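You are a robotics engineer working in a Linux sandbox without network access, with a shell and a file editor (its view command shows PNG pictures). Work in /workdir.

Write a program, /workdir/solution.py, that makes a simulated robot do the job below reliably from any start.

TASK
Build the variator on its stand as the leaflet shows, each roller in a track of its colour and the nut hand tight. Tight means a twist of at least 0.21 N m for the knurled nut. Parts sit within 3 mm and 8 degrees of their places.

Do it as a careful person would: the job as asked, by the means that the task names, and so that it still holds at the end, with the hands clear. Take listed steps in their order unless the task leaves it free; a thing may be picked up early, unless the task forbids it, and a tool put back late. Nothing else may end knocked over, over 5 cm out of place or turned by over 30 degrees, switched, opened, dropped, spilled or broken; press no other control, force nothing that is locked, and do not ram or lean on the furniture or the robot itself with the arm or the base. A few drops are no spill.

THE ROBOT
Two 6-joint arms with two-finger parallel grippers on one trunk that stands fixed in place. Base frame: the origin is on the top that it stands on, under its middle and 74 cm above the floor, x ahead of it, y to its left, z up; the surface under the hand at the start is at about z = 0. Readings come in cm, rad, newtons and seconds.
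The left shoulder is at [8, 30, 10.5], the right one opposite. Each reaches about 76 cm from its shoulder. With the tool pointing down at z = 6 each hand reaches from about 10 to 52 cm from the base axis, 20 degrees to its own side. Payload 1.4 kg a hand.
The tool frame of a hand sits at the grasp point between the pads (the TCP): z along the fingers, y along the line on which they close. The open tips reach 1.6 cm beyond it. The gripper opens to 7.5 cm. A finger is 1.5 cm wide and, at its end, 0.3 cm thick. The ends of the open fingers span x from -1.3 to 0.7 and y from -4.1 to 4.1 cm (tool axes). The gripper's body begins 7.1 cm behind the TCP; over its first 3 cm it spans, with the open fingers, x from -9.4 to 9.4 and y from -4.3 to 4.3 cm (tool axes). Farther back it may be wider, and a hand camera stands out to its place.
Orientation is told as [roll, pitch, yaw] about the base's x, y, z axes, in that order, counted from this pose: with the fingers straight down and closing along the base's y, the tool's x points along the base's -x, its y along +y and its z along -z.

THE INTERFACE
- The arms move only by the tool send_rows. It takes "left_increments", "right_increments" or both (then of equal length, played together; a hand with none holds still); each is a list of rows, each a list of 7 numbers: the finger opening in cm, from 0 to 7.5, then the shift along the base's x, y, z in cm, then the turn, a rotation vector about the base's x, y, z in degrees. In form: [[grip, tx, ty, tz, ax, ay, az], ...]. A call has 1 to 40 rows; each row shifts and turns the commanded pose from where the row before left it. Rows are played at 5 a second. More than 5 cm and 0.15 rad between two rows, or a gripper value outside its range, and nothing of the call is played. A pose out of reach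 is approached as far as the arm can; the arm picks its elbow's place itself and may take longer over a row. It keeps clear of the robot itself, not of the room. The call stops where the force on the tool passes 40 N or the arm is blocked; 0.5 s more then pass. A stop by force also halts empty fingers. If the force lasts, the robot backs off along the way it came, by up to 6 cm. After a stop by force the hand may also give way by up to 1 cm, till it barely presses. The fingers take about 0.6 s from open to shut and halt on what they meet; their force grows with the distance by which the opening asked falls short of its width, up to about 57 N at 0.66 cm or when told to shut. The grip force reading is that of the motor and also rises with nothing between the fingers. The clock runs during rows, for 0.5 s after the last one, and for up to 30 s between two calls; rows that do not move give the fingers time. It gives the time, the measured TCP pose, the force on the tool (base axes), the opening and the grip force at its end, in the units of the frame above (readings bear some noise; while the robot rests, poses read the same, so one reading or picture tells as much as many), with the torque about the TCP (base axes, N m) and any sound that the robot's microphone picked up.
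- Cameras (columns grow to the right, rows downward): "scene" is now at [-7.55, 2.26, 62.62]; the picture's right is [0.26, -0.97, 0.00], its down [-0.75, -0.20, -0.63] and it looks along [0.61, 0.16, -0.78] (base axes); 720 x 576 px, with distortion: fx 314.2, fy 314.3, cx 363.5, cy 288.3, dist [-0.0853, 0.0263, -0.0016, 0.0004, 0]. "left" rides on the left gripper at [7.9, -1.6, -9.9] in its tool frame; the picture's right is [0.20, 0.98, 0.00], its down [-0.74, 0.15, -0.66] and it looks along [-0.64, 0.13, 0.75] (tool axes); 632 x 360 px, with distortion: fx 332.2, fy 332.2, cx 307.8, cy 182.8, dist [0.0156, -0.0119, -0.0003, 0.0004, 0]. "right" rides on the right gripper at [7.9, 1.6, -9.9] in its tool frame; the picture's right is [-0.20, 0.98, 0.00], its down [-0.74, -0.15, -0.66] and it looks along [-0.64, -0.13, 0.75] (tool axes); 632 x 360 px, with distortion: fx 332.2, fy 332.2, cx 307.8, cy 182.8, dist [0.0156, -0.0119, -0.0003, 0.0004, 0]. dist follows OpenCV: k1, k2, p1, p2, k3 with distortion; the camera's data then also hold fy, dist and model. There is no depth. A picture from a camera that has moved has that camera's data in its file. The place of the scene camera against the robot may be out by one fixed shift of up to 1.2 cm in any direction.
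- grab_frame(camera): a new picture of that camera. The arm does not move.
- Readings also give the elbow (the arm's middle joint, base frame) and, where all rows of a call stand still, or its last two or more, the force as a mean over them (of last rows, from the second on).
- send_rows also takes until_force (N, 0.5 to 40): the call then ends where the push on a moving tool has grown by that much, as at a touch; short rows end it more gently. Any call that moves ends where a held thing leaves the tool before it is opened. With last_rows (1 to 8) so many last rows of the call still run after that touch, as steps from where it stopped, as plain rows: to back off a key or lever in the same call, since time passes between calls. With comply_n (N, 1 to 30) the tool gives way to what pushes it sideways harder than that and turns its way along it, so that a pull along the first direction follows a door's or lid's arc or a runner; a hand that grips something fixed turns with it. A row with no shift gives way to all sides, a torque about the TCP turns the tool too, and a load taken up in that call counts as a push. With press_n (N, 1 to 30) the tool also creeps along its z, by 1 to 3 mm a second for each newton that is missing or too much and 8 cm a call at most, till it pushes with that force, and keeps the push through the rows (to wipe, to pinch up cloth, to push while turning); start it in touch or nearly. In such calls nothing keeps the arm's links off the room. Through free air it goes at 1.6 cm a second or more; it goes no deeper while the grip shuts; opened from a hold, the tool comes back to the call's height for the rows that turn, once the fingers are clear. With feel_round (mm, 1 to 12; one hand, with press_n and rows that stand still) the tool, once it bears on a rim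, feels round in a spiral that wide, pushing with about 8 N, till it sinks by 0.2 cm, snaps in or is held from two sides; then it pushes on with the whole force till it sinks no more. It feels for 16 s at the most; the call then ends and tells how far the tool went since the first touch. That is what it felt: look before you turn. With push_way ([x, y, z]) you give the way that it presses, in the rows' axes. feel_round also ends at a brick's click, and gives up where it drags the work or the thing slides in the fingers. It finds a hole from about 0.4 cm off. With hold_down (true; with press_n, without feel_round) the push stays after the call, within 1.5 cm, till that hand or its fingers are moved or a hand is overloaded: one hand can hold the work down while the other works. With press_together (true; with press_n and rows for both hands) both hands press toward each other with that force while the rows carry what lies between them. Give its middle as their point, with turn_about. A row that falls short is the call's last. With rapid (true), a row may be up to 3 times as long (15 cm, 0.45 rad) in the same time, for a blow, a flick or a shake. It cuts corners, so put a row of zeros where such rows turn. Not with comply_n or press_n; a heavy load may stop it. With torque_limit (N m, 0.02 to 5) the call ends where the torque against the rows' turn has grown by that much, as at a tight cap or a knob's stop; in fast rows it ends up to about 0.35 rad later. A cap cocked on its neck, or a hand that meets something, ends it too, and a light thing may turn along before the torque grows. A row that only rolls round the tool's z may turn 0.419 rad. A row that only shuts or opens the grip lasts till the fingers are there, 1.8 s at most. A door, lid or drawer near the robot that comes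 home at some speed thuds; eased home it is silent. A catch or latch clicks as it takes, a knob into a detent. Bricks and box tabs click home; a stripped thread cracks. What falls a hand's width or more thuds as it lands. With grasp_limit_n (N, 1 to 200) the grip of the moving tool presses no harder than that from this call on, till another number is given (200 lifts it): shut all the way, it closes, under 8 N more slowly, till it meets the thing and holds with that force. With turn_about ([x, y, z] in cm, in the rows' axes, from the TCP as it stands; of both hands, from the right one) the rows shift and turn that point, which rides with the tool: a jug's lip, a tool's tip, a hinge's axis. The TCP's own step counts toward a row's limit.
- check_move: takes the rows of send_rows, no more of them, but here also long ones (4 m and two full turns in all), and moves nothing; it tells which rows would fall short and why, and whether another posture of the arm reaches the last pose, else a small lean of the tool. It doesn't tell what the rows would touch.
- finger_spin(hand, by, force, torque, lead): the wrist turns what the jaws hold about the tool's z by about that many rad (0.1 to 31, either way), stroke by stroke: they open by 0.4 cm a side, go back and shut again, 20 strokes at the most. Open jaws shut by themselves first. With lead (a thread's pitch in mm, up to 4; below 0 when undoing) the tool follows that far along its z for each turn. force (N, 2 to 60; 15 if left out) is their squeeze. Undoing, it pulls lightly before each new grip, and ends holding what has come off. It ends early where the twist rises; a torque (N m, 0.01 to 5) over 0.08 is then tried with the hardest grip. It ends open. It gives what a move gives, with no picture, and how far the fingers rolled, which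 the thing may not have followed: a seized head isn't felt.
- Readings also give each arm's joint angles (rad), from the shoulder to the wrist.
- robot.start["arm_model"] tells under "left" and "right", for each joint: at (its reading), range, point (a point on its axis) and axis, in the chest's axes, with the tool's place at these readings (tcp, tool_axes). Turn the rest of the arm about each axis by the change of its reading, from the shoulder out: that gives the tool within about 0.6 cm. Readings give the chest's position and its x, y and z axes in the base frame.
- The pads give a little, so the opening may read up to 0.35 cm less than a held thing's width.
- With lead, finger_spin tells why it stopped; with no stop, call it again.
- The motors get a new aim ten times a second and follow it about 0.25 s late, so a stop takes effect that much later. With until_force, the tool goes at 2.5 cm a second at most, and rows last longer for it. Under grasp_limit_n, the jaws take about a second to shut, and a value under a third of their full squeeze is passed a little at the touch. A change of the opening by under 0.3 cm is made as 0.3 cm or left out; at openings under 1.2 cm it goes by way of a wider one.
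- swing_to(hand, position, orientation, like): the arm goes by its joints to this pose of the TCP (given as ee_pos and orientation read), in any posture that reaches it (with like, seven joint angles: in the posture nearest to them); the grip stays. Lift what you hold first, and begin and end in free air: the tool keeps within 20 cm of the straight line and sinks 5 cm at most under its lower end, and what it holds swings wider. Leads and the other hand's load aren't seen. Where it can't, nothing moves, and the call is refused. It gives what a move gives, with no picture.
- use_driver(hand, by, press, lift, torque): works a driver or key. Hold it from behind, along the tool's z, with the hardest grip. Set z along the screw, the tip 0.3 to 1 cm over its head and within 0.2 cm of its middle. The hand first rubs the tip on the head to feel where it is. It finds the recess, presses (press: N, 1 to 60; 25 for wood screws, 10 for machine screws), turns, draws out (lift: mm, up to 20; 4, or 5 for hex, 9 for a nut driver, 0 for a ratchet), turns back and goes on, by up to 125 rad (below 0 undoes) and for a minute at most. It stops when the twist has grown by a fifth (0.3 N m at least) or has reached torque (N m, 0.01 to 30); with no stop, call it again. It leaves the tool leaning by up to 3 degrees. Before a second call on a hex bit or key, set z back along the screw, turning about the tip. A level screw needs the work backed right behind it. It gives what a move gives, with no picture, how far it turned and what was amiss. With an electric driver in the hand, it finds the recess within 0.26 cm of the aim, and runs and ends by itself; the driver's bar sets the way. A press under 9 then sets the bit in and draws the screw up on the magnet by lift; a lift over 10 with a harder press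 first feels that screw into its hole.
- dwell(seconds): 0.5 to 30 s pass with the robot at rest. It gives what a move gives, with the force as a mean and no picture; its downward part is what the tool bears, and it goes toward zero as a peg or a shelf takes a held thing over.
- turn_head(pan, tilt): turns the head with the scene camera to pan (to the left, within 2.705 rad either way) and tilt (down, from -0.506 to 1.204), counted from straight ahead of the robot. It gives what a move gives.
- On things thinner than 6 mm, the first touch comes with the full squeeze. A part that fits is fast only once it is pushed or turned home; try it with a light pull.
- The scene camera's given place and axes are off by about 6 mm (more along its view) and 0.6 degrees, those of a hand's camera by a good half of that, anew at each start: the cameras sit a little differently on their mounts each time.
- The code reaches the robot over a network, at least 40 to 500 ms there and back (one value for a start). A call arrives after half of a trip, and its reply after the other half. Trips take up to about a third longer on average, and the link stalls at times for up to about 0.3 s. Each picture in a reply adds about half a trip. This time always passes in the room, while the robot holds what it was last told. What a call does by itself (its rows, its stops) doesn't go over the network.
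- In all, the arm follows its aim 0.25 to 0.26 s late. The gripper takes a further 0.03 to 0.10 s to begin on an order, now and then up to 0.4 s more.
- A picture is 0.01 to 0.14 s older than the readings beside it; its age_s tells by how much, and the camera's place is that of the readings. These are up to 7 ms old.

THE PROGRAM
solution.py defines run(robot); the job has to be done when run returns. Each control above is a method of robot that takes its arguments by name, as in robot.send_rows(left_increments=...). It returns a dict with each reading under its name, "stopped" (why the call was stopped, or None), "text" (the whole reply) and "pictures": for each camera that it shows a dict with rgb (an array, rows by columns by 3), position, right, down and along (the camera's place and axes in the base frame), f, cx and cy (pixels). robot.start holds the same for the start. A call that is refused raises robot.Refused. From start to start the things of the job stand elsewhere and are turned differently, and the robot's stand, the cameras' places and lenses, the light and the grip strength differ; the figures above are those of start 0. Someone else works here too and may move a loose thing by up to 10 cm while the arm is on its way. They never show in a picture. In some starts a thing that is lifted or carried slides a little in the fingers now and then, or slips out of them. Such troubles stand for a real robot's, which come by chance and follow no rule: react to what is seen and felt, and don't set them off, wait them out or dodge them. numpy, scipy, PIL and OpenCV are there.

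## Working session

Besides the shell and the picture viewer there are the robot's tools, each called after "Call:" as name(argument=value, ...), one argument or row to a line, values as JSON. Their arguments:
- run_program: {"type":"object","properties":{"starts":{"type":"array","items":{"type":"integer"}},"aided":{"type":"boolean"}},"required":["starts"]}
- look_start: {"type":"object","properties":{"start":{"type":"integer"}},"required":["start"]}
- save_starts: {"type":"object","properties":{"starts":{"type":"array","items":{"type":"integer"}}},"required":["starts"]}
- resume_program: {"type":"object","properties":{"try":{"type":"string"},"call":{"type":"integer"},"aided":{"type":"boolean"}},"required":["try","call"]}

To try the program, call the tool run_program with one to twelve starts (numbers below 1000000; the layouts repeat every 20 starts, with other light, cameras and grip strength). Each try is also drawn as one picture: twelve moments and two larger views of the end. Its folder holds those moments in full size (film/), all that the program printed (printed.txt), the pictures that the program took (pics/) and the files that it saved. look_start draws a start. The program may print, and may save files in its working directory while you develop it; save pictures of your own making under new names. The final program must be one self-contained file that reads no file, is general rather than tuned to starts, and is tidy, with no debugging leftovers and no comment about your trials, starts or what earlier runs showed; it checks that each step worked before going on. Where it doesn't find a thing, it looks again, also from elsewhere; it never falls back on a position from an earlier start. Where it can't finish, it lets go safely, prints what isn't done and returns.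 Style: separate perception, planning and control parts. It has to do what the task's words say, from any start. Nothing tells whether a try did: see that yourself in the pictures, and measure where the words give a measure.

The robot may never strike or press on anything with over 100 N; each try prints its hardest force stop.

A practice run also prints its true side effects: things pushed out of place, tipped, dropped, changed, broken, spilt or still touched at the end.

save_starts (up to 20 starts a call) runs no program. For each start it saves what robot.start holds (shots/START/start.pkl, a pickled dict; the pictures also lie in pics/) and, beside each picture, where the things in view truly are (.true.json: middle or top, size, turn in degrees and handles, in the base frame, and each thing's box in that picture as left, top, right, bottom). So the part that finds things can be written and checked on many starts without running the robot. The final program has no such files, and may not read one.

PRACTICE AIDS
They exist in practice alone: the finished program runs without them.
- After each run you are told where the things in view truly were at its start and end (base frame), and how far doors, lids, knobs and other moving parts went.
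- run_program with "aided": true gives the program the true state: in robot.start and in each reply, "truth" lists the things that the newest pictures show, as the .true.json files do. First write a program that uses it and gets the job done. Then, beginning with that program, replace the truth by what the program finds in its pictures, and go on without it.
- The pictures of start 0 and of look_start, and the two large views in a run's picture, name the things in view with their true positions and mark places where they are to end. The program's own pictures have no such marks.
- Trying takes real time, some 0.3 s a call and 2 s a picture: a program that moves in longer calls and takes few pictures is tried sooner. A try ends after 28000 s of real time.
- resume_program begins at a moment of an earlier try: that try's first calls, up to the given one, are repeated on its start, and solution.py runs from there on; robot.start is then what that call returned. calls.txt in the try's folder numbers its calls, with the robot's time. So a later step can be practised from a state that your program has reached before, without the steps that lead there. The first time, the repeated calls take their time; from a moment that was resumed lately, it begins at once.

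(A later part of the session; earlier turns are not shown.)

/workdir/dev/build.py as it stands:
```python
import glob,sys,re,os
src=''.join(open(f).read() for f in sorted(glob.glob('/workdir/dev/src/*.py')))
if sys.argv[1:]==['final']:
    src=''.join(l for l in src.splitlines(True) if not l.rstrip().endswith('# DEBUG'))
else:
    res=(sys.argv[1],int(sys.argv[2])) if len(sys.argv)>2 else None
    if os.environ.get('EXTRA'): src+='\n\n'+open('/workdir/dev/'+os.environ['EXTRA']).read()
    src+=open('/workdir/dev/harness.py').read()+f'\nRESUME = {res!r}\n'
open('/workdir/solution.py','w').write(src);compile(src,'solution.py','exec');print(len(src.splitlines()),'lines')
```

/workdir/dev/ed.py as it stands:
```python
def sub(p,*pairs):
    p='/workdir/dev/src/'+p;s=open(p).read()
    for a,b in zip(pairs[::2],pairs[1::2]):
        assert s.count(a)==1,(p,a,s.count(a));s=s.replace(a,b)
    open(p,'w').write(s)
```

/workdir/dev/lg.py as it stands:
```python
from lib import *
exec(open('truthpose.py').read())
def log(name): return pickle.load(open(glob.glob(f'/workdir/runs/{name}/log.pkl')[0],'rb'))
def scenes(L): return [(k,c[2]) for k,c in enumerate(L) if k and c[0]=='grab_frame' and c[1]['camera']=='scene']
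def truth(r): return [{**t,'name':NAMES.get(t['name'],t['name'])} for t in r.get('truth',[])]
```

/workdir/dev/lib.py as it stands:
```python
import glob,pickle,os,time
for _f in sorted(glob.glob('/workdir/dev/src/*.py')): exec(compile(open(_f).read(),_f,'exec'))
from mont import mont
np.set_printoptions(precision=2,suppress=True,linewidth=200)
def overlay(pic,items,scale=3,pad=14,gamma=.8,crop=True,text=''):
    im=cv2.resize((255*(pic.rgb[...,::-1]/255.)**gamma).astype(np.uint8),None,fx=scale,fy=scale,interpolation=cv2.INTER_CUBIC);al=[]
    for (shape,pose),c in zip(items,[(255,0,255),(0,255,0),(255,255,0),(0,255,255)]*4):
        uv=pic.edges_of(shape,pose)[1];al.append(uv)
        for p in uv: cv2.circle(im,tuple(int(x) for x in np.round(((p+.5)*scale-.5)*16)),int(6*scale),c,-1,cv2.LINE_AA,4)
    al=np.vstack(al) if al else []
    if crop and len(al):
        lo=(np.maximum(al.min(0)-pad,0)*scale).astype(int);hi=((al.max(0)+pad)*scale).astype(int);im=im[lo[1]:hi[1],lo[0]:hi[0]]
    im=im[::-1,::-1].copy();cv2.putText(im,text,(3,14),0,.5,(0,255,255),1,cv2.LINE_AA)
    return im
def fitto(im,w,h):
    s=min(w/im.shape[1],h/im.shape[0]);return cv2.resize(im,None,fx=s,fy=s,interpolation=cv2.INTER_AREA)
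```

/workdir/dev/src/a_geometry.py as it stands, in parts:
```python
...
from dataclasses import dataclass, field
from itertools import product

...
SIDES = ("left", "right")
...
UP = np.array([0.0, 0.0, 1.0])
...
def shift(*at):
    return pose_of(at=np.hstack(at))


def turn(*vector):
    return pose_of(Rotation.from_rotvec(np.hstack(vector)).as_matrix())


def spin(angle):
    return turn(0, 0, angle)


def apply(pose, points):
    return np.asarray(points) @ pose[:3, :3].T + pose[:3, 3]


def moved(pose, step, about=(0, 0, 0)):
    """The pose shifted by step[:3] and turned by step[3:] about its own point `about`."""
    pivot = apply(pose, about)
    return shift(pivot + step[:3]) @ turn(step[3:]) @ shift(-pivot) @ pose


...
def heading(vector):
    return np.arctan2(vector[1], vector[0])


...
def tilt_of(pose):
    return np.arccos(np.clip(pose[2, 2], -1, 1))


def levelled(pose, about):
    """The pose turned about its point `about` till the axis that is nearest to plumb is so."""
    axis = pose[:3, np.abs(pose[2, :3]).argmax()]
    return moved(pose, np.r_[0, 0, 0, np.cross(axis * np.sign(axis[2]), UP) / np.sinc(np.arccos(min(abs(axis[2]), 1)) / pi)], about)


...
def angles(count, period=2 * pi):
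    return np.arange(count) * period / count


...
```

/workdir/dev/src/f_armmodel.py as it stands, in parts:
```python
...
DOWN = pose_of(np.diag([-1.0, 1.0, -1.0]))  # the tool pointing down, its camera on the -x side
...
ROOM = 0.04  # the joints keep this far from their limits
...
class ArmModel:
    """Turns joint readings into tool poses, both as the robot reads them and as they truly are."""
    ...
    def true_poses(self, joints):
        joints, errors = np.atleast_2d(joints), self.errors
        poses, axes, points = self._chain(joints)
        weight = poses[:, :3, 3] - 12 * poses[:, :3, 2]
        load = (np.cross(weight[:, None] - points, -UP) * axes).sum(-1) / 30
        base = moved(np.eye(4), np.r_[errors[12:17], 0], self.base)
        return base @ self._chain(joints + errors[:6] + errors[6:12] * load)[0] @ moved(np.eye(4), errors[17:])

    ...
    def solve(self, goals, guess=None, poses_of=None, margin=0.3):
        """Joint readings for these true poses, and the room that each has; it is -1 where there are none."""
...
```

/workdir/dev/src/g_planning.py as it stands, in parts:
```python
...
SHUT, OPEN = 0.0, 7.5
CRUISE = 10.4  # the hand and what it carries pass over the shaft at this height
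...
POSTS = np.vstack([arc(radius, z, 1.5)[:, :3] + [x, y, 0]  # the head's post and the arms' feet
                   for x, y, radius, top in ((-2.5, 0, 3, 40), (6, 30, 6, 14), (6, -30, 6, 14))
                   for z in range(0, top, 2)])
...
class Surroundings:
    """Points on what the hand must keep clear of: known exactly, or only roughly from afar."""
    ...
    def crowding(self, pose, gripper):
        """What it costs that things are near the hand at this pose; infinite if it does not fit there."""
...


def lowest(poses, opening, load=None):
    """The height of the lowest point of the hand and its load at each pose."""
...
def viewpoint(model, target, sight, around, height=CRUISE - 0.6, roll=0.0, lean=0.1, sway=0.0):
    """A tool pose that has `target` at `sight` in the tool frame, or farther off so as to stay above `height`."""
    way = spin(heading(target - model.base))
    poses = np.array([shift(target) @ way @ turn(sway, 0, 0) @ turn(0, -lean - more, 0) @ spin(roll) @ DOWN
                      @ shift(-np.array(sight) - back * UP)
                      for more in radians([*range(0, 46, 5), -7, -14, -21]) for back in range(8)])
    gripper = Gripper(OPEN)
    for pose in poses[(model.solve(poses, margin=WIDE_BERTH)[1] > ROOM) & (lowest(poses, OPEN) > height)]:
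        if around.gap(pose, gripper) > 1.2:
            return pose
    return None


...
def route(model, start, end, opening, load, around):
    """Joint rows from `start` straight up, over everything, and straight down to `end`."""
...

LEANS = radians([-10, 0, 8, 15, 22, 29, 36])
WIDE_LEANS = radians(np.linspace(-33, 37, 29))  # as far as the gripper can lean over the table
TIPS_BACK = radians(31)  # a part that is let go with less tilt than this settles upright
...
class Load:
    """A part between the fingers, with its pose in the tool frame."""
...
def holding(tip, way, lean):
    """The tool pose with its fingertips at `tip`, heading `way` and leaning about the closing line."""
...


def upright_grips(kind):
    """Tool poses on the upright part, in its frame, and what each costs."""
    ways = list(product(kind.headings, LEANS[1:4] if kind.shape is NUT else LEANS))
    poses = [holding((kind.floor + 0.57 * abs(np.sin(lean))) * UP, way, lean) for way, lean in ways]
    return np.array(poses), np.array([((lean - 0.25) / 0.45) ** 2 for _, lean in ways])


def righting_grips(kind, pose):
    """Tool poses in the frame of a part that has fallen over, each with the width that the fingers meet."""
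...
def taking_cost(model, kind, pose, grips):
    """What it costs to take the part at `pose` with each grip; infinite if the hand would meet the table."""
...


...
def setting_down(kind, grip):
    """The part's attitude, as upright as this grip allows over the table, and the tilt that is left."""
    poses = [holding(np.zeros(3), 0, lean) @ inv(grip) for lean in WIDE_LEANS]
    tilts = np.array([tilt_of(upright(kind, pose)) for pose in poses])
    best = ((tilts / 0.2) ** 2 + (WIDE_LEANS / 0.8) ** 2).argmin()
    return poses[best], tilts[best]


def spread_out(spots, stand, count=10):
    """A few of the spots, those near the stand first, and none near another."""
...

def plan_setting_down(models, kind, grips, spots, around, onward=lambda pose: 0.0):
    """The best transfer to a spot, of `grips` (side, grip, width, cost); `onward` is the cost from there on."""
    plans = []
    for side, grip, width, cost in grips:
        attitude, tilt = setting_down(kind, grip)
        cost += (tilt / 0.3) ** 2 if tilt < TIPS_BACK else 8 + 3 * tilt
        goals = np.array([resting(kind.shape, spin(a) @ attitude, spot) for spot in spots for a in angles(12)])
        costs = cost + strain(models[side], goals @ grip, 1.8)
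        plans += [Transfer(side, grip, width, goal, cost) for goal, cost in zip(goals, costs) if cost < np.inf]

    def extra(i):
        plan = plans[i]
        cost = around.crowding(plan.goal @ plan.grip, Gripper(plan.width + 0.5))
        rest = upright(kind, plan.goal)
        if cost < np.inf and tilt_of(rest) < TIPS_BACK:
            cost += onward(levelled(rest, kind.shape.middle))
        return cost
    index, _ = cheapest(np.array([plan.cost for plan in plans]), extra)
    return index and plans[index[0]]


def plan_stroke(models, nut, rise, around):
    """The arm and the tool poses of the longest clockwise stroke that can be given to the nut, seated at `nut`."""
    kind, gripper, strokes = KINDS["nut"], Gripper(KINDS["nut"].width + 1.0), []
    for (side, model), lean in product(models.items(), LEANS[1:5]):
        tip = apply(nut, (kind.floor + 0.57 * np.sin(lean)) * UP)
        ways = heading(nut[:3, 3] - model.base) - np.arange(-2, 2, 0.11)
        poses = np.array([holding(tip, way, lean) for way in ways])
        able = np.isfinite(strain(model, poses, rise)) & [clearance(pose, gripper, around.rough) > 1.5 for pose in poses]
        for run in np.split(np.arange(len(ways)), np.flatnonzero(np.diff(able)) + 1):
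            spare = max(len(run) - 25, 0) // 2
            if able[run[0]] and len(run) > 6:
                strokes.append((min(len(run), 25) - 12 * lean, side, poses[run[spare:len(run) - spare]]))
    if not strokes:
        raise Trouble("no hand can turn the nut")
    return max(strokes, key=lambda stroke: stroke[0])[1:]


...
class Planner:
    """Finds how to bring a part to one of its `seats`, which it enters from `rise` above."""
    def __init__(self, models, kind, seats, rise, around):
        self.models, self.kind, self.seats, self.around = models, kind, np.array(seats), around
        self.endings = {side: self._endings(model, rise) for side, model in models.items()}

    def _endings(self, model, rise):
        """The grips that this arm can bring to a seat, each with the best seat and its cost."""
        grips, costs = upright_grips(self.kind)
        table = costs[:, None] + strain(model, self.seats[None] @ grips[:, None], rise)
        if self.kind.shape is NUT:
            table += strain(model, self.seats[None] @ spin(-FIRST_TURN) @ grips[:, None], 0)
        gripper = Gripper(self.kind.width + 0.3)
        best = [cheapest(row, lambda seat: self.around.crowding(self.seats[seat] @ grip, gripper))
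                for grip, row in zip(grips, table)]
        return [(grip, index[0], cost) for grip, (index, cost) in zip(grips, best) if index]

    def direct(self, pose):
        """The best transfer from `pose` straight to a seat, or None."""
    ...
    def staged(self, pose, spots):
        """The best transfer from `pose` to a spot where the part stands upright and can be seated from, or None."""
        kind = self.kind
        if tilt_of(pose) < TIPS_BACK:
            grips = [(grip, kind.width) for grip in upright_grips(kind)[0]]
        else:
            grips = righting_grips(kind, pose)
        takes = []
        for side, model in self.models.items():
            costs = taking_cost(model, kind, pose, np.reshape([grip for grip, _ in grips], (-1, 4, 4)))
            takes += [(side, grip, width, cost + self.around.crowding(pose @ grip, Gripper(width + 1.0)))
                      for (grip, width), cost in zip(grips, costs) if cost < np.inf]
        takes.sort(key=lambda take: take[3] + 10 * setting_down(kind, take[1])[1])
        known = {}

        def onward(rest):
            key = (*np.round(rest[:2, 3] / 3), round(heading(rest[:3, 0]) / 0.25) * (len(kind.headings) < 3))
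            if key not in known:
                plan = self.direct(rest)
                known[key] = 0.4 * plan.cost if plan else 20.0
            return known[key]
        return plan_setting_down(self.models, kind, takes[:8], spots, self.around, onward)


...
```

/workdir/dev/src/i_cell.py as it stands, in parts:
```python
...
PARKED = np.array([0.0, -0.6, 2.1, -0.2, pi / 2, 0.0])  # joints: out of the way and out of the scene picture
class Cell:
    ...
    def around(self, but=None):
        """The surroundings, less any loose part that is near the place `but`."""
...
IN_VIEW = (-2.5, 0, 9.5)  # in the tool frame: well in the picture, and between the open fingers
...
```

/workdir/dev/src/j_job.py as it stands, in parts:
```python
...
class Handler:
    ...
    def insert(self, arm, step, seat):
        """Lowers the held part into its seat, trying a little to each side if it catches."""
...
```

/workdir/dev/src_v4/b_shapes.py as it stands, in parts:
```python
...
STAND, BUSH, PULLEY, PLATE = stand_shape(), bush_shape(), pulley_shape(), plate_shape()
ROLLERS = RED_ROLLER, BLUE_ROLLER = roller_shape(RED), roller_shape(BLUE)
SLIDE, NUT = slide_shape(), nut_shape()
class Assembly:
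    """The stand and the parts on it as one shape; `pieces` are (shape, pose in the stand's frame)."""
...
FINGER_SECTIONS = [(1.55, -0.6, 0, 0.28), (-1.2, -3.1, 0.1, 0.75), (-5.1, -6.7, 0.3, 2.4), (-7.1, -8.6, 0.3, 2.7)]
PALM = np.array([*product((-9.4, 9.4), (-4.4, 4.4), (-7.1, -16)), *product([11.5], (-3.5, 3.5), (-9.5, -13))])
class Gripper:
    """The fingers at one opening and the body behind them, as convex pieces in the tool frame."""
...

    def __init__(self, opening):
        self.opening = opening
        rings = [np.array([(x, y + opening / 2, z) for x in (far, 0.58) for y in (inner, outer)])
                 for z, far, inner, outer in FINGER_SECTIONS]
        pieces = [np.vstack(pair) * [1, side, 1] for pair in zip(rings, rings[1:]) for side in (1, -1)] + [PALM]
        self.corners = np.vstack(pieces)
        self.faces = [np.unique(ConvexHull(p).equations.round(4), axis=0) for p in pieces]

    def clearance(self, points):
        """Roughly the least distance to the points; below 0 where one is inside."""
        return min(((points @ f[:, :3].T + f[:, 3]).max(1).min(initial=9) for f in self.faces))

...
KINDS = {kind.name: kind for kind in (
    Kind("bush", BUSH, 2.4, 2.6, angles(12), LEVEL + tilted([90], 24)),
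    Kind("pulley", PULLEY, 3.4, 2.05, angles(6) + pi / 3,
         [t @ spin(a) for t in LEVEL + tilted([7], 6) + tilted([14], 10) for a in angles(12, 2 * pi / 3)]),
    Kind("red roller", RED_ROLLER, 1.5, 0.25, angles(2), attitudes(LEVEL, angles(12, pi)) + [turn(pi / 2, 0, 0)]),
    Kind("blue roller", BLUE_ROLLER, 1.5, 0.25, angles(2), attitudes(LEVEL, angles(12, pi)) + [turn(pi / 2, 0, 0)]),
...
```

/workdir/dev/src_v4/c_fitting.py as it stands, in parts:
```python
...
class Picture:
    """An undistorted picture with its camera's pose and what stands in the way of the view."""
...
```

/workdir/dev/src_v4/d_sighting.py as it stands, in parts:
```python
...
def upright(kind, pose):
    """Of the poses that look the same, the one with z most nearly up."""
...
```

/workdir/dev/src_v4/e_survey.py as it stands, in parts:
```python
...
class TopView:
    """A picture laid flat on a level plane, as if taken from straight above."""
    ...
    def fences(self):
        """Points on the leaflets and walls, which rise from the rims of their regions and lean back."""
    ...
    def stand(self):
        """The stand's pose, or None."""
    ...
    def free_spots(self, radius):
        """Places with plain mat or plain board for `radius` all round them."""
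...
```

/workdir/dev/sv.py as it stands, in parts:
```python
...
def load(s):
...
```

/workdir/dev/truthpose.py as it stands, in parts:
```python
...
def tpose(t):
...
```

```bash
cd /workdir/dev; export OMP_NUM_THREADS=1; cat > w4.py <<'E'
from sv import *
note=lambda *a,**k:None
st=pickle.load(open(f'../shots/16/start.pkl','rb'));m=ArmModel(st,'right')
rs=[]
for s in range(20):
    for t in load(s)['things']:
        if t['name'] in KINDS: rs.append((round(min(np.hypot(t['centre'][0]-6,abs(t['centre'][1])-30),99),1),t['name'],s))
print(sorted(set(rs))[:12])
for name,z in(('slide piece',0.95),('red roller',1.9),('nut',.95),('ramp plate',.7),('pulley',1.4),('bush',.9)):
    kind=KINDS[name]
    ways=list(product(kind.headings,WIDE_LEANS[::2]))
    G=np.array([holding((kind.floor + 0.57 * abs(np.sin(lean))) * UP, way, lean) for way, lean in ways])
    for r in (9.5,10.5,11.5,12.5):
        out=[]
        for yaw in range(0,180,20):
            p=shift(6+r,-30,z)@spin(radians(yaw));T=p@G
            ground = apply(p, kind.shape.cloud)[:, 2].min()
            J,room=m.solve(T,margin=-99);ok=(room>ROOM)&(lowest(T,kind.width)>ground+.05)
            gap=np.where(ok,(m.room(J)-ROOM)*30+.3,-99);i=gap.argmax()
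            out.append('%.1f/%.0f'%(gap[i],np.degrees(ways[i][1])))
        print(name[:5],r,*out)
E
python w4.py
```

```text
[(np.float64(11.3), 'slide piece', 16), (np.float64(12.8), 'ramp plate', 11), (np.float64(13.2), 'bush', 5), (np.float64(13.5), 'slide piece', 6), (np.float64(13.8), 'slide piece', 11), (np.float64(13.9), 'nut', 15), (np.float64(14.1), 'nut', 8), (np.float64(14.6), 'ramp plate', 3), (np.float64(15.1), 'bush', 2), (np.float64(15.3), 'nut', 18), (np.float64(15.3), 'nut', 19), (np.float64(15.3), 'ramp plate', 0)]
slide 9.5 0.7/-33 0.2/-33 -0.1/-33 0.0/-33 -0.3/-33 -0.4/-33 1.6/-33 2.2/-33 1.4/-33
slide 10.5 1.3/-33 0.8/-33 0.7/-33 0.8/-33 0.4/-33 0.3/-33 2.5/-33 2.9/-33 2.0/-33
slide 11.5 2.0/-33 1.5/-33 1.4/-33 1.6/-33 1.1/-33 1.1/-33 3.3/-33 3.6/-33 2.7/-33
slide 12.5 2.6/-33 2.2/-33 2.1/-33 2.4/-33 1.9/-33 1.9/-33 4.2/-33 4.3/-33 3.4/-33
red r 9.5 0.7/-33 0.2/-33 -0.0/-33 0.1/-33 -0.5/-33 -0.5/-33 1.6/-33 2.2/-33 1.4/-33
red r 10.5 1.3/-33 0.8/-33 0.7/-33 0.9/-33 0.2/-33 0.2/-33 2.4/-33 2.9/-33 2.1/-33
red r 11.5 2.0/-33 1.5/-33 1.4/-33 1.6/-33 1.0/-33 1.0/-33 3.2/-33 3.6/-33 2.7/-33
red r 12.5 2.6/-33 2.1/-33 2.1/-33 2.4/-33 1.8/-33 1.8/-33 4.1/-33 4.3/-33 3.4/-33
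nut 9.5 1.7/-33 2.1/-33 2.0/-33 1.7/-33 2.1/-33 2.0/-33 1.7/-33 2.1/-33 2.0/-33
nut 10.5 2.6/-33 2.9/-33 3.0/-33 2.6/-33 2.9/-33 3.0/-33 2.6/-33 2.9/-33 3.0/-33
nut 11.5 3.4/-33 3.6/-33 4.0/-33 3.4/-33 3.6/-33 4.0/-33 3.4/-33 3.6/-33 4.0/-33
nut 12.5 4.2/-33 4.3/-33 4.8/-33 4.2/-33 4.3/-33 4.8/-33 4.2/-33 4.3/-33 4.8/-33
ramp  9.5 1.8/-33 2.2/-33 2.0/-33 1.8/-33 2.2/-33 2.0/-33 1.8/-33 2.2/-33 2.0/-33
ramp  10.5 2.5/-33 2.9/-33 3.0/-33 2.5/-33 2.9/-33 3.0/-33 2.5/-33 2.9/-33 3.0/-33
ramp  11.5 3.2/-33 3.6/-33 4.0/-33 3.2/-33 3.6/-33 4.0/-33 3.2/-33 3.6/-33 4.0/-33
ramp  12.5 4.0/-33 4.3/-33 4.8/-33 4.0/-33 4.3/-33 4.8/-33 4.0/-33 4.3/-33 4.8/-33
pulle 9.5 1.5/-33 2.3/-33 1.5/-33 1.5/-33 2.3/-33 1.5/-33 1.5/-33 2.3/-33 1.5/-33
pulle 10.5 2.3/-33 3.0/-33 2.1/-33 2.3/-33 3.0/-33 2.1/-33 2.3/-33 3.0/-33 2.1/-33
pulle 11.5 3.1/-33 3.7/-33 2.7/-33 3.1/-33 3.7/-33 2.7/-33 3.1/-33 3.7/-33 2.7/-33
pulle 12.5 3.9/-33 4.3/-33 3.3/-33 3.9/-33 4.3/-33 3.3/-33 3.9/-33 4.3/-33 3.3/-33
bush 9.5 1.9/-33 2.3/-33 2.0/-33 1.9/-33 2.3/-33 2.0/-33 1.9/-33 2.3/-33 2.0/-33
bush 10.5 2.5/-33 3.0/-33 3.0/-33 2.5/-33 3.0/-33 3.0/-33 2.5/-33 3.0/-33 3.0/-33
bush 11.5 3.2/-33 3.7/-33 4.0/-33 3.2/-33 3.7/-33 4.0/-33 3.2/-33 3.7/-33 4.0/-33
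bush 12.5 3.9/-33 4.3/-33 4.8/-33 3.9/-33 4.3/-33 4.8/-33 3.9/-33 4.3/-33 4.8/-33
```

```bash
cd /workdir/dev; export OMP_NUM_THREADS=1; cat > /tmp/e3.py <<'E'
import sys;sys.path.insert(0,'/workdir/dev')
from ed import sub
sub('g_planning.py','''LEANS = radians([-10, 0, 8, 15, 22, 29, 36])
''','''LEANS = radians([-10, 0, 8, 15, 22, 29, 36])  # of a hand that brings a part to its seat
NUT_LEANS = radians([0, 8, 15, 22])
''','''def upright_grips(kind):
    """Tool poses on the upright part, in its frame, and what each costs."""
    ways = list(product(kind.headings, LEANS[1:4] if kind.shape is NUT else LEANS))
''','''def upright_grips(kind, leans):
    """Tool poses on the upright part, in its frame, and what each costs."""
    ways = list(product(kind.headings, leans))
''','product(models.items(), LEANS[1:5])','product(models.items(), NUT_LEANS)',
'''        grips, costs = upright_grips(self.kind)
''','''        grips, costs = upright_grips(self.kind, NUT_LEANS[:3] if self.kind.shape is NUT else LEANS)
''','''            grips = [(grip, kind.width) for grip in upright_grips(kind)[0]]
''','''            grips = [(grip, kind.width, cost) for grip, cost in zip(*upright_grips(kind, WIDE_LEANS[1::3]))]
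''','''            grips = righting_grips(kind, pose)
''','''            grips = [(grip, width, 0.0) for grip, width in righting_grips(kind, pose)]
''','''            costs = taking_cost(model, kind, pose, np.reshape([grip for grip, _ in grips], (-1, 4, 4)))
            takes += [(side, grip, width, cost + self.around.crowding(pose @ grip, Gripper(width + 1.0)))
                      for (grip, width), cost in zip(grips, costs) if cost < np.inf]
''','''            efforts = taking_cost(model, kind, pose, np.reshape([grip[0] for grip in grips], (-1, 4, 4)))
            takes += [(side, grip, width, cost / 3 + effort + self.around.crowding(pose @ grip, Gripper(width + 1.0)))
                      for (grip, width, cost), effort in zip(grips, efforts) if effort < np.inf]
''')
E
python /tmp/e3.py; cat > t8.py <<'E'
from sv import *
import sys
note=lambda *a,**k:None
def chk(m,a,b,op,load,A):
    rows=np.array(route(m,a,b,op,load,A));r=m.room(rows);r9=m.room(rows,-99)
    g=min((r.min()-ROOM)*30+.3,9) if r.min()<r9.min() else 9
    lo=lowest(m.true_poses(rows),op,load)
    return g,r9.min()
for s in eval(sys.argv[1]):
    d=load(s);T=d['things'];S=tpose([t for t in T if t['name']=='variator stand'][0]);v=TopView(Picture(d['scene'][0]));off=v.stand()[:3,3]-S[:3,3]
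    st=pickle.load(open(f'../shots/{s}/start.pkl','rb'));M={k:ArmModel(st,k) for k in SIDES};t0=time.time();out=[]
    spots=spread_out([x-off for x in v.free_spots(3.0)],S);rough=np.vstack([POSTS,v.fences()-off])
    P=shift(0,0,3)@spin(heading(S[:3,3]-M['right'].base));pcs=[(STAND,np.eye(4)),(BUSH,P),(PULLEY,P),(PLATE,P@shift(0,0,2.6))]
    for n,seats,rise,k in(('bush',[P@spin(a) for a in angles(12)],6.6,1),('pulley',[P@spin(a) for a in angles(6)],6.6,2),('ramp plate',[P@shift(0,0,2.6)@spin(a) for a in angles(3)],2.6,3),('slide piece',[P@spin(a)@shift(4.15,0,3.6) for a in angles(3)],1.7,4),('nut',[shift(0,0,8.2)@spin(a) for a in angles(12)],1.4,4)):
        A=Surroundings(apply(S,Assembly(pcs[:k]).cloud),rough);kind=KINDS[n];pl=Planner(M,kind,[S@x for x in seats],rise,A)
        for t in T:
            if t['name']!=n: continue
            p=tpose(t)
            if t['tilt']>30: p=moved(p,np.r_[0,0,0,radians(t['tilt'])*p[:3,0 if s==15 else 1]],kind.shape.middle)
            o=''
            for it in range(4):
                r=pl.direct(p) or pl.staged(p,spots)
                if r is None: o+='NONE';break
                m=M[r.side];place=apply(p,kind.shape.middle)
                V=[viewpoint(m,place,IN_VIEW,A,roll=radians(x)) for x in (-45,45,0,-90,90)];nv=sum(x is not None for x in V)
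                J=[PARKED]+[m.solve(x)[0][0] for x in V if x is not None][:2]+[m.solve(shift(0,0,1.8)@p@r.grip)[0][0]]
                C=[chk(m,a,b,7.5 if b is not J[-1] else r.width+1.4,None,A) for a,b in zip(J,J[1:])]
                C.append(chk(m,J[-1],m.solve(shift(0,0,rise if r.seat is not None else 1.8)@r.goal@r.grip)[0][0],r.width,Load(kind,inv(r.grip),r.width),A))
                g,l=np.min(C,0)
                if g<1.5 or l<0.02 or nv<2 or r.seat is None or it: o+=f'[{r.side[0]}{r.cost:.0f} v{nv} g{g:.1f} l{l:.2f}]'
                if r.seat is not None: break
                p=upright(kind,r.goal);p=levelled(p,kind.shape.middle)
            if o: out.append(n[:3]+str(t['centre'][:2])+o)
    print(s,*out,round(time.time()-t0),flush=True)
E
(timeout 560 python t8.py "range(0,10)" > /tmp/t6a.txt 2>&1 &  timeout 560 python t8.py "range(10,20)" > /tmp/t6b.txt 2>&1; wait); cat /tmp/t6a.txt /tmp/t6b.txt
```

```text
0 5
1 5
2 5
3 5
4 4
5 6
6 sli[18.5, -24.8][r14 v4 g9.0 l0.04][r12 v5 g9.0 l0.04][r12 v5 g9.0 l0.04][r12 v5 g9.0 l0.04] 10
7 6
8 6
9 5
10 5
11 ram[17.6, 24.6][r4 v1 g9.0 l0.04] sli[19.7, -28.4][r3 v5 g0.7 l0.10] 6
12 sli[35.2, -33.0][r4 v5 g7.9 l0.05][r1 v5 g9.0 l0.16] 6
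13 4
14 5
15 sli[19.2, -7.3][l4 v5 g9.0 l0.04][l1 v5 g3.9 l0.29] nut[17.6, -22.4][r3 v5 g0.5 l0.12] 9
16 sli[17.2, -28.5][r3 v0 g9.0 l0.04][r1 v5 g2.2 l0.24] 7
17 6
18 5
19 4
```

```bash
cd /workdir/dev; export OMP_NUM_THREADS=1; cat > w5.py <<'E'
from sv import *
note=lambda *a,**k:None
st=pickle.load(open(f'../shots/16/start.pkl','rb'));m=ArmModel(st,'right')
for sight in (IN_VIEW,(0,0,8),(-6,0,8)):
  for r in (9.5,11,12.5,14):
    out=[];target=np.array([6+r,-30,1.7])
    for roll in (-110,-90,-45,0,45,90,110):
        W=list(product(range(-40,41,5),range(-30,31,10),range(0,8,2)))
        P=np.array([shift(target)@turn(radians(sw),0,0)@turn(0,-radians(l),0)@spin(radians(roll))@DOWN@shift(-np.array(sight)-b*UP) for l,sw,b in W])
        J,room=m.solve(P,margin=-99);ok=(room>ROOM)&(lowest(P,OPEN)>CRUISE-.6)
        gap=np.where(ok,(m.room(J)-ROOM)*30+.3,-99);gap=np.where(ok&(m.room(J)>=room-1e-9),np.maximum(gap,3),gap);i=gap.argmax()
        s0=np.array([w[1]==0 for w in W]);j=np.where(s0,gap,-999).argmax()
        out.append('%d:%.1f%s|%.1f/%d'%(roll,gap[i],str(W[i]).replace(' ',''),gap[j],W[j][0]))
    print(r,*out)
E
python w5.py
```

```text
9.5 -110:-99.0(-40,-30,0)|-99.0/-40 -90:-99.0(-40,-30,0)|-99.0/-40 -45:-99.0(-40,-30,0)|-99.0/-40 0:0.1(-10,0,0)|0.1/-10 45:-99.0(-40,-30,0)|-99.0/-40 90:-99.0(-40,-30,0)|-99.0/-40 110:-99.0(-40,-30,0)|-99.0/-40
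11 -110:-99.0(-40,-30,0)|-99.0/-40 -90:3.0(0,20,0)|-99.0/-40 -45:3.0(-10,10,0)|-99.0/-40 0:3.0(-15,0,0)|3.0/-15 45:3.0(-10,-10,0)|-99.0/-40 90:3.0(0,-20,0)|-99.0/-40 110:-99.0(-40,-30,0)|-99.0/-40
12.5 -110:-99.0(-40,-30,0)|-99.0/-40 -90:3.0(0,20,0)|-0.1/10 -45:3.0(-10,10,0)|3.0/0 0:3.0(-15,0,0)|3.0/-15 45:3.0(-10,-10,0)|3.0/0 90:3.0(0,-20,0)|-0.1/10 110:-99.0(-40,-30,0)|-99.0/-40
14 -110:3.0(0,0,2)|3.0/0 -90:3.0(0,0,2)|3.0/0 -45:3.0(-10,10,0)|3.0/-5 0:3.0(-15,0,0)|3.0/-15 45:3.0(-10,-10,0)|3.0/-5 90:3.0(0,-20,0)|3.0/0 110:3.0(0,0,2)|3.0/0
9.5 -110:-99.0(-40,-30,0)|-99.0/-40 -90:-99.0(-40,-30,0)|-99.0/-40 -45:1.2(-5,0,2)|1.2/-5 0:3.0(5,0,4)|3.0/5 45:1.2(-5,0,2)|1.2/-5 90:-99.0(-40,-30,0)|-99.0/-40 110:-99.0(-40,-30,0)|-99.0/-40
11 -110:-99.0(-40,-30,0)|-99.0/-40 -90:0.8(0,10,2)|0.3/0 -45:3.0(-5,0,2)|3.0/-5 0:3.0(-5,0,4)|3.0/-5 45:3.0(-5,0,2)|3.0/-5 90:0.8(0,-10,2)|0.3/0 110:-99.0(-40,-30,0)|-99.0/-40
12.5 -110:3.0(0,0,2)|3.0/0 -90:3.0(0,-10,2)|1.8/0 -45:3.3(0,0,2)|3.3/0 0:3.0(-10,0,2)|3.0/-10 45:3.3(0,0,2)|3.3/0 90:3.0(0,-10,2)|1.8/0 110:3.0(0,0,2)|3.0/0
14 -110:3.0(0,0,2)|3.0/0 -90:3.0(0,-10,2)|3.0/0 -45:4.3(0,0,2)|4.3/0 0:3.0(-10,0,2)|3.0/-10 45:4.2(0,0,2)|4.2/0 90:3.0(0,-10,2)|3.0/0 110:3.0(0,0,2)|3.0/0
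9.5 -110:-99.0(-40,-30,0)|-99.0/-40 -90:-99.0(-40,-30,0)|-99.0/-40 -45:-99.0(-40,-30,0)|-99.0/-40 0:-99.0(-40,-30,0)|-99.0/-40 45:-99.0(-40,-30,0)|-99.0/-40 90:-99.0(-40,-30,0)|-99.0/-40 110:-99.0(-40,-30,0)|-99.0/-40
11 -110:-99.0(-40,-30,0)|-99.0/-40 -90:3.0(0,0,2)|3.0/0 -45:-99.0(-40,-30,0)|-99.0/-40 0:-99.0(-40,-30,0)|-99.0/-40 45:-99.0(-40,-30,0)|-99.0/-40 90:3.0(0,0,2)|3.0/0 110:-99.0(-40,-30,0)|-99.0/-40
12.5 -110:3.0(-5,10,2)|-99.0/-40 -90:3.0(-5,10,2)|3.0/0 -45:-0.6(0,0,2)|-0.6/0 0:-99.0(-40,-30,0)|-99.0/-40 45:-0.6(0,0,2)|-0.6/0 90:3.0(-5,-10,2)|3.0/0 110:3.0(-5,-10,2)|-99.0/-40
14 -110:3.0(-5,10,2)|-99.0/-40 -90:3.0(-5,10,2)|3.0/0 -45:3.0(-5,0,2)|3.0/-5 0:0.4(-5,0,2)|0.4/-5 45:3.0(-5,-10,2)|3.0/-5 90:3.0(-5,-10,2)|3.0/0 110:3.0(-5,-10,2)|-99.0/-40
```

```bash
cd /workdir/dev; export OMP_NUM_THREADS=1; cat > /tmp/e4.py <<'E'
import sys;sys.path.insert(0,'/workdir/dev')
from ed import sub
sub('g_planning.py','''    """A tool pose that has `target` at `sight` in the tool frame, or farther off so as to stay above `height`."""
    way = spin(heading(target - model.base))
    poses = np.array([shift(target) @ way @ turn(sway, 0, 0) @ turn(0, -lean - more, 0) @ spin(roll) @ DOWN
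                      @ shift(-np.array(sight) - back * UP)
                      for more in radians([*range(0, 46, 5), -7, -14, -21]) for back in range(8)])
''','''    """A tool pose above `height` that has `target` at `sight` in the tool frame, or as nearly so as can be."""
    way = shift(target) @ spin(heading(target - model.base)) @ turn(sway, 0, 0)
    leans = lean + radians([*range(0, 46, 5), -6, -11, -16, -21])
    poses = np.array([way @ turn(0, -angle, 0) @ spin(roll) @ DOWN @ shift(-np.array(at) - back * UP)
                      for at, angle, back in product((sight, (0.5, 0, 8)), leans, range(8))])
''','''def plan_setting_down(models, kind, grips, spots, around, onward=lambda pose: 0.0):
    """The best transfer to a spot, of `grips` (side, grip, width, cost); `onward` is the cost from there on."""''',
'''def plan_setting_down(models, kind, grips, spots, around, onward=lambda pose: 0.0):
    """The best transfer to a spot, of `grips` (side, grip, width, cost); `onward` is the cost from where it rests."""''',
'''        rest = upright(kind, plan.goal)
        if cost < np.inf and tilt_of(rest) < TIPS_BACK:
            cost += onward(levelled(rest, kind.shape.middle))
        return cost
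''','''        return cost if cost == np.inf else cost + onward(levelled(upright(kind, plan.goal), kind.shape.middle))
''','''        known = {}

        def onward(rest):
            key = (*np.round(rest[:2, 3] / 3), round(heading(rest[:3, 0]) / 0.25) * (len(kind.headings) < 3))
            if key not in known:
                plan = self.direct(rest)
                known[key] = 0.4 * plan.cost if plan else 20.0
            return known[key]
        return plan_setting_down(self.models, kind, takes[:8], spots, self.around, onward)
''','''        return plan_setting_down(self.models, kind, takes[:8], spots, self.around, self._onward)

    def _onward(self, rest):
        """What the next transfer would cost, from where the part is left at `rest`."""
        kind, standing = self.kind, tilt_of(rest) < TIPS_BACK
        alike = standing and len(kind.headings) > 2
        key = (*np.round(rest[:2, 3] / 3), *np.round(rest[:3, :3].ravel() * (0 if alike else 4)))
        if key not in self.onward_costs:
            if standing:
                cost = getattr(self.direct(rest), "cost", np.inf)
            else:
                grips = np.array([grip for grip, _ in righting_grips(kind, rest)])
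                tilts = np.array([setting_down(kind, grip)[1] for grip in grips])
                costs = np.min([taking_cost(model, kind, rest, grips) for model in self.models.values()], 0)
                cost = (costs + np.where(tilts < TIPS_BACK, 0, 10 + 5 * tilts)).min()
            self.onward_costs[key] = 0.4 * min(cost, 50)
        return self.onward_costs[key]
''','''        self.endings = {side: self._endings(model, rise) for side, model in models.items()}
''','''        self.endings = {side: self._endings(model, rise) for side, model in models.items()}
        self.onward_costs = {}
''','''    poses = [holding(np.zeros(3), 0, lean) @ inv(grip) for lean in WIDE_LEANS]
    tilts = np.array([tilt_of(upright(kind, pose)) for pose in poses])
''','''    poses = LEANING @ inv(grip)
    heights = poses[:, 2, :3]  # of the part's axes; rollers and the bush look the same in more than one attitude
    if kind.shape in ROLLERS:
        tilts = np.arcsin(np.abs(heights[:, 1]).clip(0, 1))
    else:
        tilts = np.arccos((np.abs(heights[:, 2]) if kind.shape is BUSH else heights[:, 2]).clip(-1, 1))
''','''def upright_grips(kind, leans):''','''LEANING = np.array([holding(np.zeros(3), 0, lean) for lean in WIDE_LEANS])


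def upright_grips(kind, leans):''')
sub('b_shapes.py','''    def __init__(self, opening):
        self.opening = opening
        rings = [np.array([(x, y + opening / 2, z) for x in (far, 0.58) for y in (inner, outer)])
                 for z, far, inner, outer in FINGER_SECTIONS]
        pieces = [np.vstack(pair) * [1, side, 1] for pair in zip(rings, rings[1:]) for side in (1, -1)] + [PALM]
        self.corners = np.vstack(pieces)
        self.faces = [np.unique(ConvexHull(p).equations.round(4), axis=0) for p in pieces]
''','''    def __init__(self, opening):
        self.opening = opening
        rings = [np.array([(x, y + opening / 2, z) for x in (far, 0.58) for y in (inner, outer)])
                 for z, far, inner, outer in FINGER_SECTIONS]
        self.pieces = [np.vstack(pair) * [1, side, 1] for pair in zip(rings, rings[1:]) for side in (1, -1)] + [PALM]
        self.corners = np.vstack(self.pieces)

    @cached_property
    def faces(self):
        return [np.unique(ConvexHull(piece).equations.round(4), axis=0) for piece in self.pieces]
''')
sub('a_geometry.py','from itertools import','from functools import cached_property\nfrom itertools import')
E
python /tmp/e4.py; python t8.py "(6,11,12,15,16)"
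```

```text
6 sli[18.5, -24.8][r14 v5 g9.0 l0.04][l2 v5 g9.0 l0.04][l2 v5 g2.1 l0.12] 7
11 sli[19.7, -28.4][r3 v5 g0.7 l0.10] 4
12 sli[35.2, -33.0][r4 v5 g7.9 l0.05][r1 v5 g9.0 l0.16] 6
15 sli[19.2, -7.3][l4 v5 g9.0 l0.04][l1 v5 g3.9 l0.29] nut[17.6, -22.4][r3 v5 g0.5 l0.13] 8
16 sli[17.2, -28.5][r3 v3 g2.5 l0.04][r1 v5 g2.2 l0.24] 9
```

```bash
cd /workdir/dev; python build.py; python -m pyflakes ../solution.py 2>&1 | head
```

```text
2088 lines
python3.13: No module named pyflakes
```

Call:
run_program(
  starts=[43,52,56,55],
  aided=true,
)

```text
start 43: the program ran to its end; ended at 1411 s after 544 calls; force stops 0; side effects: none; picture: runs/018_start43/film.png
truly, at the start (base frame, cm): variator stand middle [24.9, 12.0, 4.6], turned -93.0 degrees; steel bush middle [26.0, 29.8, 2.9], turned 167.0 degrees; pulley face middle [37.5, 32.0, 3.9], turned -90.0 degrees; ramp plate middle [15.3, 41.3, 2.0], turned 163.0 degrees; red roller middle [40.5, -4.0, 1.9], turned 0.0 degrees; blue roller middle [33.5, -4.0, 1.9], turned 0.0 degrees; red roller middle [40.5, -11.0, 1.9], turned 0.0 degrees; blue roller middle [33.5, -11.0, 1.9], turned 0.0 degrees; red roller middle [40.5, -18.0, 1.9], turned 0.0 degrees; blue roller middle [33.5, -18.0, 1.9], turned 0.0 degrees; slide piece middle [29.2, -0.5, 1.7], turned -47.0 degrees; slide piece middle [16.0, -3.9, 1.7], turned 129.0 degrees; slide piece middle [24.9, -19.2, 1.7], turned -18.0 degrees; knurled nut middle [20.5, -15.2, 1.7], turned 33.0 degrees; pulley parts board middle [31.0, 36.5, 1.8], turned -90.0 degrees; roller parts board middle [31.0, -12.5, 0.8], turned -90.0 degrees
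truly, at the end (base frame, cm): variator stand middle [24.9, 12.0, 4.6], turned -93.0 degrees; pulley face middle [24.9, 12.1, 5.5], turned -146.0 degrees; ramp plate middle [24.9, 12.1, 7.0], turned -27.0 degrees; slide piece middle [29.1, 12.3, 7.4], turned 3.0 degrees; slide piece middle [22.6, 15.6, 7.4], turned 123.0 degrees; slide piece middle [23.0, 8.4, 7.4], turned -117.0 degrees; knurled nut middle [24.9, 12.0, 9.0], turned 92.0 degrees; variator leaflet middle [57.4, 12.6, 13.3], turned -88.0 degrees; pulley parts board middle [31.0, 36.5, 1.8], turned -90.0 degrees
The variator is built.
real 2224 cpu 261 calls 545

start 52: the program ran to its end; ended at 1659 s after 548 calls; force stops 0; side effects: none; picture: runs/018_start52/film.png
truly, at the start (base frame, cm): variator stand middle [26.7, 7.1, 4.6], turned -96.0 degrees; steel bush middle [25.3, 27.8, 2.9], turned -171.0 degrees; pulley face middle [41.1, 28.7, 3.9], turned -88.0 degrees; ramp plate middle [20.6, 44.1, 1.9], turned 4.0 degrees; red roller middle [45.5, -9.0, 1.9], turned 0.0 degrees; blue roller middle [38.5, -9.0, 1.9], turned 0.0 degrees; red roller middle [45.5, -16.0, 1.9], turned 0.0 degrees; blue roller middle [38.5, -16.0, 1.9], turned 0.0 degrees; red roller middle [45.5, -23.0, 1.9], turned 0.0 degrees; blue roller middle [38.5, -23.0, 1.9], turned 0.0 degrees; slide piece middle [35.2, -33.0, 0.6], turned 11.0 degrees; slide piece middle [25.5, -9.1, 1.7], turned -115.0 degrees; slide piece middle [24.1, -23.9, 1.7], turned 96.0 degrees; knurled nut middle [25.7, -17.0, 1.7], turned 104.0 degrees; pulley parts board middle [34.4, 32.9, 1.8], turned -88.0 degrees; roller parts board middle [36.0, -17.5, 0.8], turned -90.0 degrees
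truly, at the end (base frame, cm): variator stand middle [26.7, 7.1, 4.6], turned -96.0 degrees; steel bush middle [26.7, 7.1, 5.0], turned 98.0 degrees; pulley face middle [26.7, 7.1, 5.5], turned -150.0 degrees; ramp plate middle [12.7, 44.8, 1.3], turned 1.0 degrees; red roller middle [26.7, 9.8, 5.2], turned 90.0 degrees; blue roller middle [24.3, 8.5, 5.2], turned -29.0 degrees; red roller middle [29.1, 5.8, 5.2], turned -30.0 degrees; blue roller middle [29.1, 8.6, 5.2], turned 30.0 degrees; red roller middle [24.3, 5.8, 5.2], turned 30.0 degrees; blue roller middle [26.7, 4.2, 5.2], turned 90.0 degrees; slide piece middle [35.2, -33.0, 0.6], turned 11.0 degrees; slide piece middle [25.5, -9.1, 1.7], turned -114.0 degrees; slide piece middle [24.1, -23.9, 1.7], turned 96.0 degrees; knurled nut middle [25.7, -17.0, 1.7], turned 104.0 degrees; pulley parts board middle [34.4, 32.9, 1.8], turned -88.0 degrees; roller parts board middle [36.0, -17.5, 0.8], turned -90.0 degrees
Again: the ramp plate is not where it was.
Again: no ramp plate is to be seen.
Again: no ramp plate is to be seen.
Again: no ramp plate is to be seen.
Again: no ramp plate is to be seen.
Again: no ramp plate is to be seen.
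Again: no ramp plate is to be seen.
Again: no ramp plate is to be seen.
Not done: the ramp plate could not be fitted. Still to be fitted: 1 x ramp plate, 3 x slide piece, 1 x nut.
real 2259 cpu 405 calls 549

start 56: the program ran to its end; ended at 1335 s after 561 calls; force stops 0; side effects: none; picture: runs/018_start56/film.png
truly, at the start (base frame, cm): variator stand middle [23.5, -8.0, 4.6], turned -90.0 degrees; steel bush middle [19.4, 10.4, 2.9], turned -20.0 degrees; pulley face middle [38.8, 5.0, 3.4], turned -5.0 degrees; ramp plate middle [23.9, 21.1, 2.9], turned -85.0 degrees; red roller middle [39.7, -23.5, 1.9], turned -1.0 degrees; blue roller middle [32.7, -23.4, 1.9], turned -1.0 degrees; red roller middle [39.6, -30.5, 1.9], turned -1.0 degrees; blue roller middle [32.6, -30.4, 1.9], turned -1.0 degrees; red roller middle [39.4, -37.5, 1.9], turned -1.0 degrees; blue roller middle [32.4, -37.4, 1.9], turned -1.0 degrees; slide piece middle [43.1, -32.8, 1.7], turned -62.0 degrees; slide piece middle [17.2, -28.5, 1.7], turned -62.0 degrees; slide piece middle [24.3, -37.1, 1.7], turned -177.0 degrees; roller parts board middle [30.0, -31.8, 0.8], turned -91.0 degrees; pulley parts board middle [29.7, 16.6, 1.8], turned -85.0 degrees; pad holder middle [22.5, 46.0, 1.4], turned -90.0 degrees
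truly, at the end (base frame, cm): variator stand middle [23.5, -8.0, 4.6], turned -90.0 degrees; pulley face middle [23.5, -8.0, 5.5], turned 21.0 degrees; ramp plate middle [23.6, -8.0, 7.0], turned -100.0 degrees; slide piece middle [26.1, -4.8, 7.4], turned 51.0 degrees; slide piece middle [19.4, -7.3, 7.4], turned 171.0 degrees; slide piece middle [25.0, -11.9, 7.4], turned -69.0 degrees; knurled nut middle [23.5, -8.0, 9.0], turned -15.0 degrees; roller parts board middle [30.0, -31.8, 0.8], turned -91.0 degrees; new brake pad middle [25.0, 43.5, 4.4], turned -90.0 degrees; variator leaflet middle [57.2, -7.5, 13.3], turned -91.0 degrees; pulley parts board middle [29.7, 16.6, 1.8], turned -85.0 degrees
solution.py:1951: RuntimeWarning: invalid value encountered in arccos
  note('plan', kind.name, plan.side, plan.seat, plan.cost, 'lean', np.degrees(np.arccos(-(np.array([pose, plan.goal]) @ plan.grip)[:, 2, 2])), plan.goal[:3, 3], arm.model.solve(np.array([pose, plan.goal]) @ plan.grip)[0].ravel())  # DEBUG
The variator is built.
real 2164 cpu 234 calls 562

start 55: the program ran to its end; ended at 1476 s after 579 calls; force stops 0; side effects: none; picture: runs/018_start55/film.png
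truly, at the start (base frame, cm): variator stand middle [27.5, 2.8, 4.6], turned -92.0 degrees; steel bush middle [21.8, 23.0, 2.9], turned -39.0 degrees; pulley face middle [43.8, 10.4, 2.9], turned 85.0 degrees; ramp plate middle [21.4, 34.5, 2.2], turned -108.0 degrees; red roller middle [44.7, -18.0, 1.9], turned -8.0 degrees; blue roller middle [37.8, -16.9, 1.9], turned -8.0 degrees; red roller middle [43.7, -24.9, 1.9], turned -8.0 degrees; blue roller middle [36.8, -23.9, 1.9], turned -8.0 degrees; red roller middle [42.7, -31.8, 1.9], turned -8.0 degrees; blue roller middle [35.8, -30.8, 1.9], turned -8.0 degrees; slide piece middle [19.2, -7.3, 1.0], turned -133.0 degrees; slide piece middle [20.3, -17.3, 1.7], turned -85.0 degrees; slide piece middle [22.5, -23.6, 1.7], turned -83.0 degrees; knurled nut middle [17.6, -22.4, 1.0], turned 49.0 degrees; pulley parts board middle [36.0, 26.5, 1.8], turned -90.0 degrees; roller parts board middle [34.1, -25.0, 0.8], turned -98.0 degrees
truly, at the end (base frame, cm): variator stand middle [27.5, 2.8, 4.6], turned -92.0 degrees; pulley face middle [27.4, 2.8, 5.5], turned 86.0 degrees; ramp plate middle [27.4, 2.8, 7.0], turned 85.0 degrees; slide piece middle [25.7, 6.5, 7.4], turned 116.0 degrees; slide piece middle [25.1, -0.7, 7.4], turned -124.0 degrees; slide piece middle [31.6, 2.4, 7.4], turned -5.0 degrees; knurled nut middle [27.5, 2.8, 9.0], turned 166.0 degrees; roller parts board middle [34.1, -25.0, 0.8], turned -98.0 degrees; pulley parts board middle [36.0, 26.5, 1.8], turned -90.0 degrees
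The variator is built.
real 2295 cpu 243 calls 580
```

```bash
cd /workdir/dev; grep -n "SETBACK\|SHORT\|pull \|STOPPED" ../runs/018_start*/notes.txt | cut -c1-190 | grep -v "torque grew" ; grep -h "confirm" ../runs/018_start43/notes.txt | cut -c1-100 | awk '{print $1,$3}' | tr '\n' ' '; python - <<'E'
from lg import *
L=log('018_start52')
S=scenes(L)
for k,r in S[-9:-6]: print(k,[(t['centre'],t['tilt']) for t in truth(r) if 'plate' in t['name']])
ims=[r['pictures']['scene']['rgb'][...,::-1] for k,r in (S[-9],S[-7])]
cv2.imwrite('/workdir/tmp/m.png',np.hstack(ims))
E
```

```text
../runs/018_start43/notes.txt:325:[451]   pull [-0.03  0.05  0.08  1.01  1.08 -0.26] [-3.6, 0.9, -13.0]
../runs/018_start52/notes.txt:219:[309] SETBACK the ramp plate is not where it was
../runs/018_start52/notes.txt:238:[343] SETBACK no ramp plate is to be seen
../runs/018_start52/notes.txt:258:[377] SETBACK no ramp plate is to be seen
../runs/018_start52/notes.txt:277:[411] SETBACK no ramp plate is to be seen
../runs/018_start52/notes.txt:297:[445] SETBACK no ramp plate is to be seen
../runs/018_start52/notes.txt:316:[479] SETBACK no ramp plate is to be seen
../runs/018_start52/notes.txt:336:[513] SETBACK no ramp plate is to be seen
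../runs/018_start52/notes.txt:356:[547] SETBACK no ramp plate is to be seen
../runs/018_start55/notes.txt:336:[485]   pull [ 0.02 -0.02  0.09 -1.07  1.03 -0.08] [-0.8, -1.0, -7.3]
../runs/018_start56/notes.txt:333:[468]   pull [-0.03 -0.02  0.06 -0.49  0.37  0.12] [0.1, -0.5, -10.1]
[61] 0.42 [101] 0.67 [132] 0.49 [163] 0.51 [194] 0.7 [225] 0.47 [251] 0.49 [282] 0.67 [284] 0.48 [286] 0.48 [288] 0.7 [290] 0.45 [292] 0.48 [294] 0.68 [327] 0.52 [357] 0.6 [389] 0.61 [422] 0.58 [424] 0.6 [426] 0.59 [428] 0.59 [543] 0.55 258 [([20.6, 44.1, 1.9], 8)]
303 [([20.6, 44.1, 1.9], 8)]
311 [([12.7, 44.8, 1.3], 0)]
```

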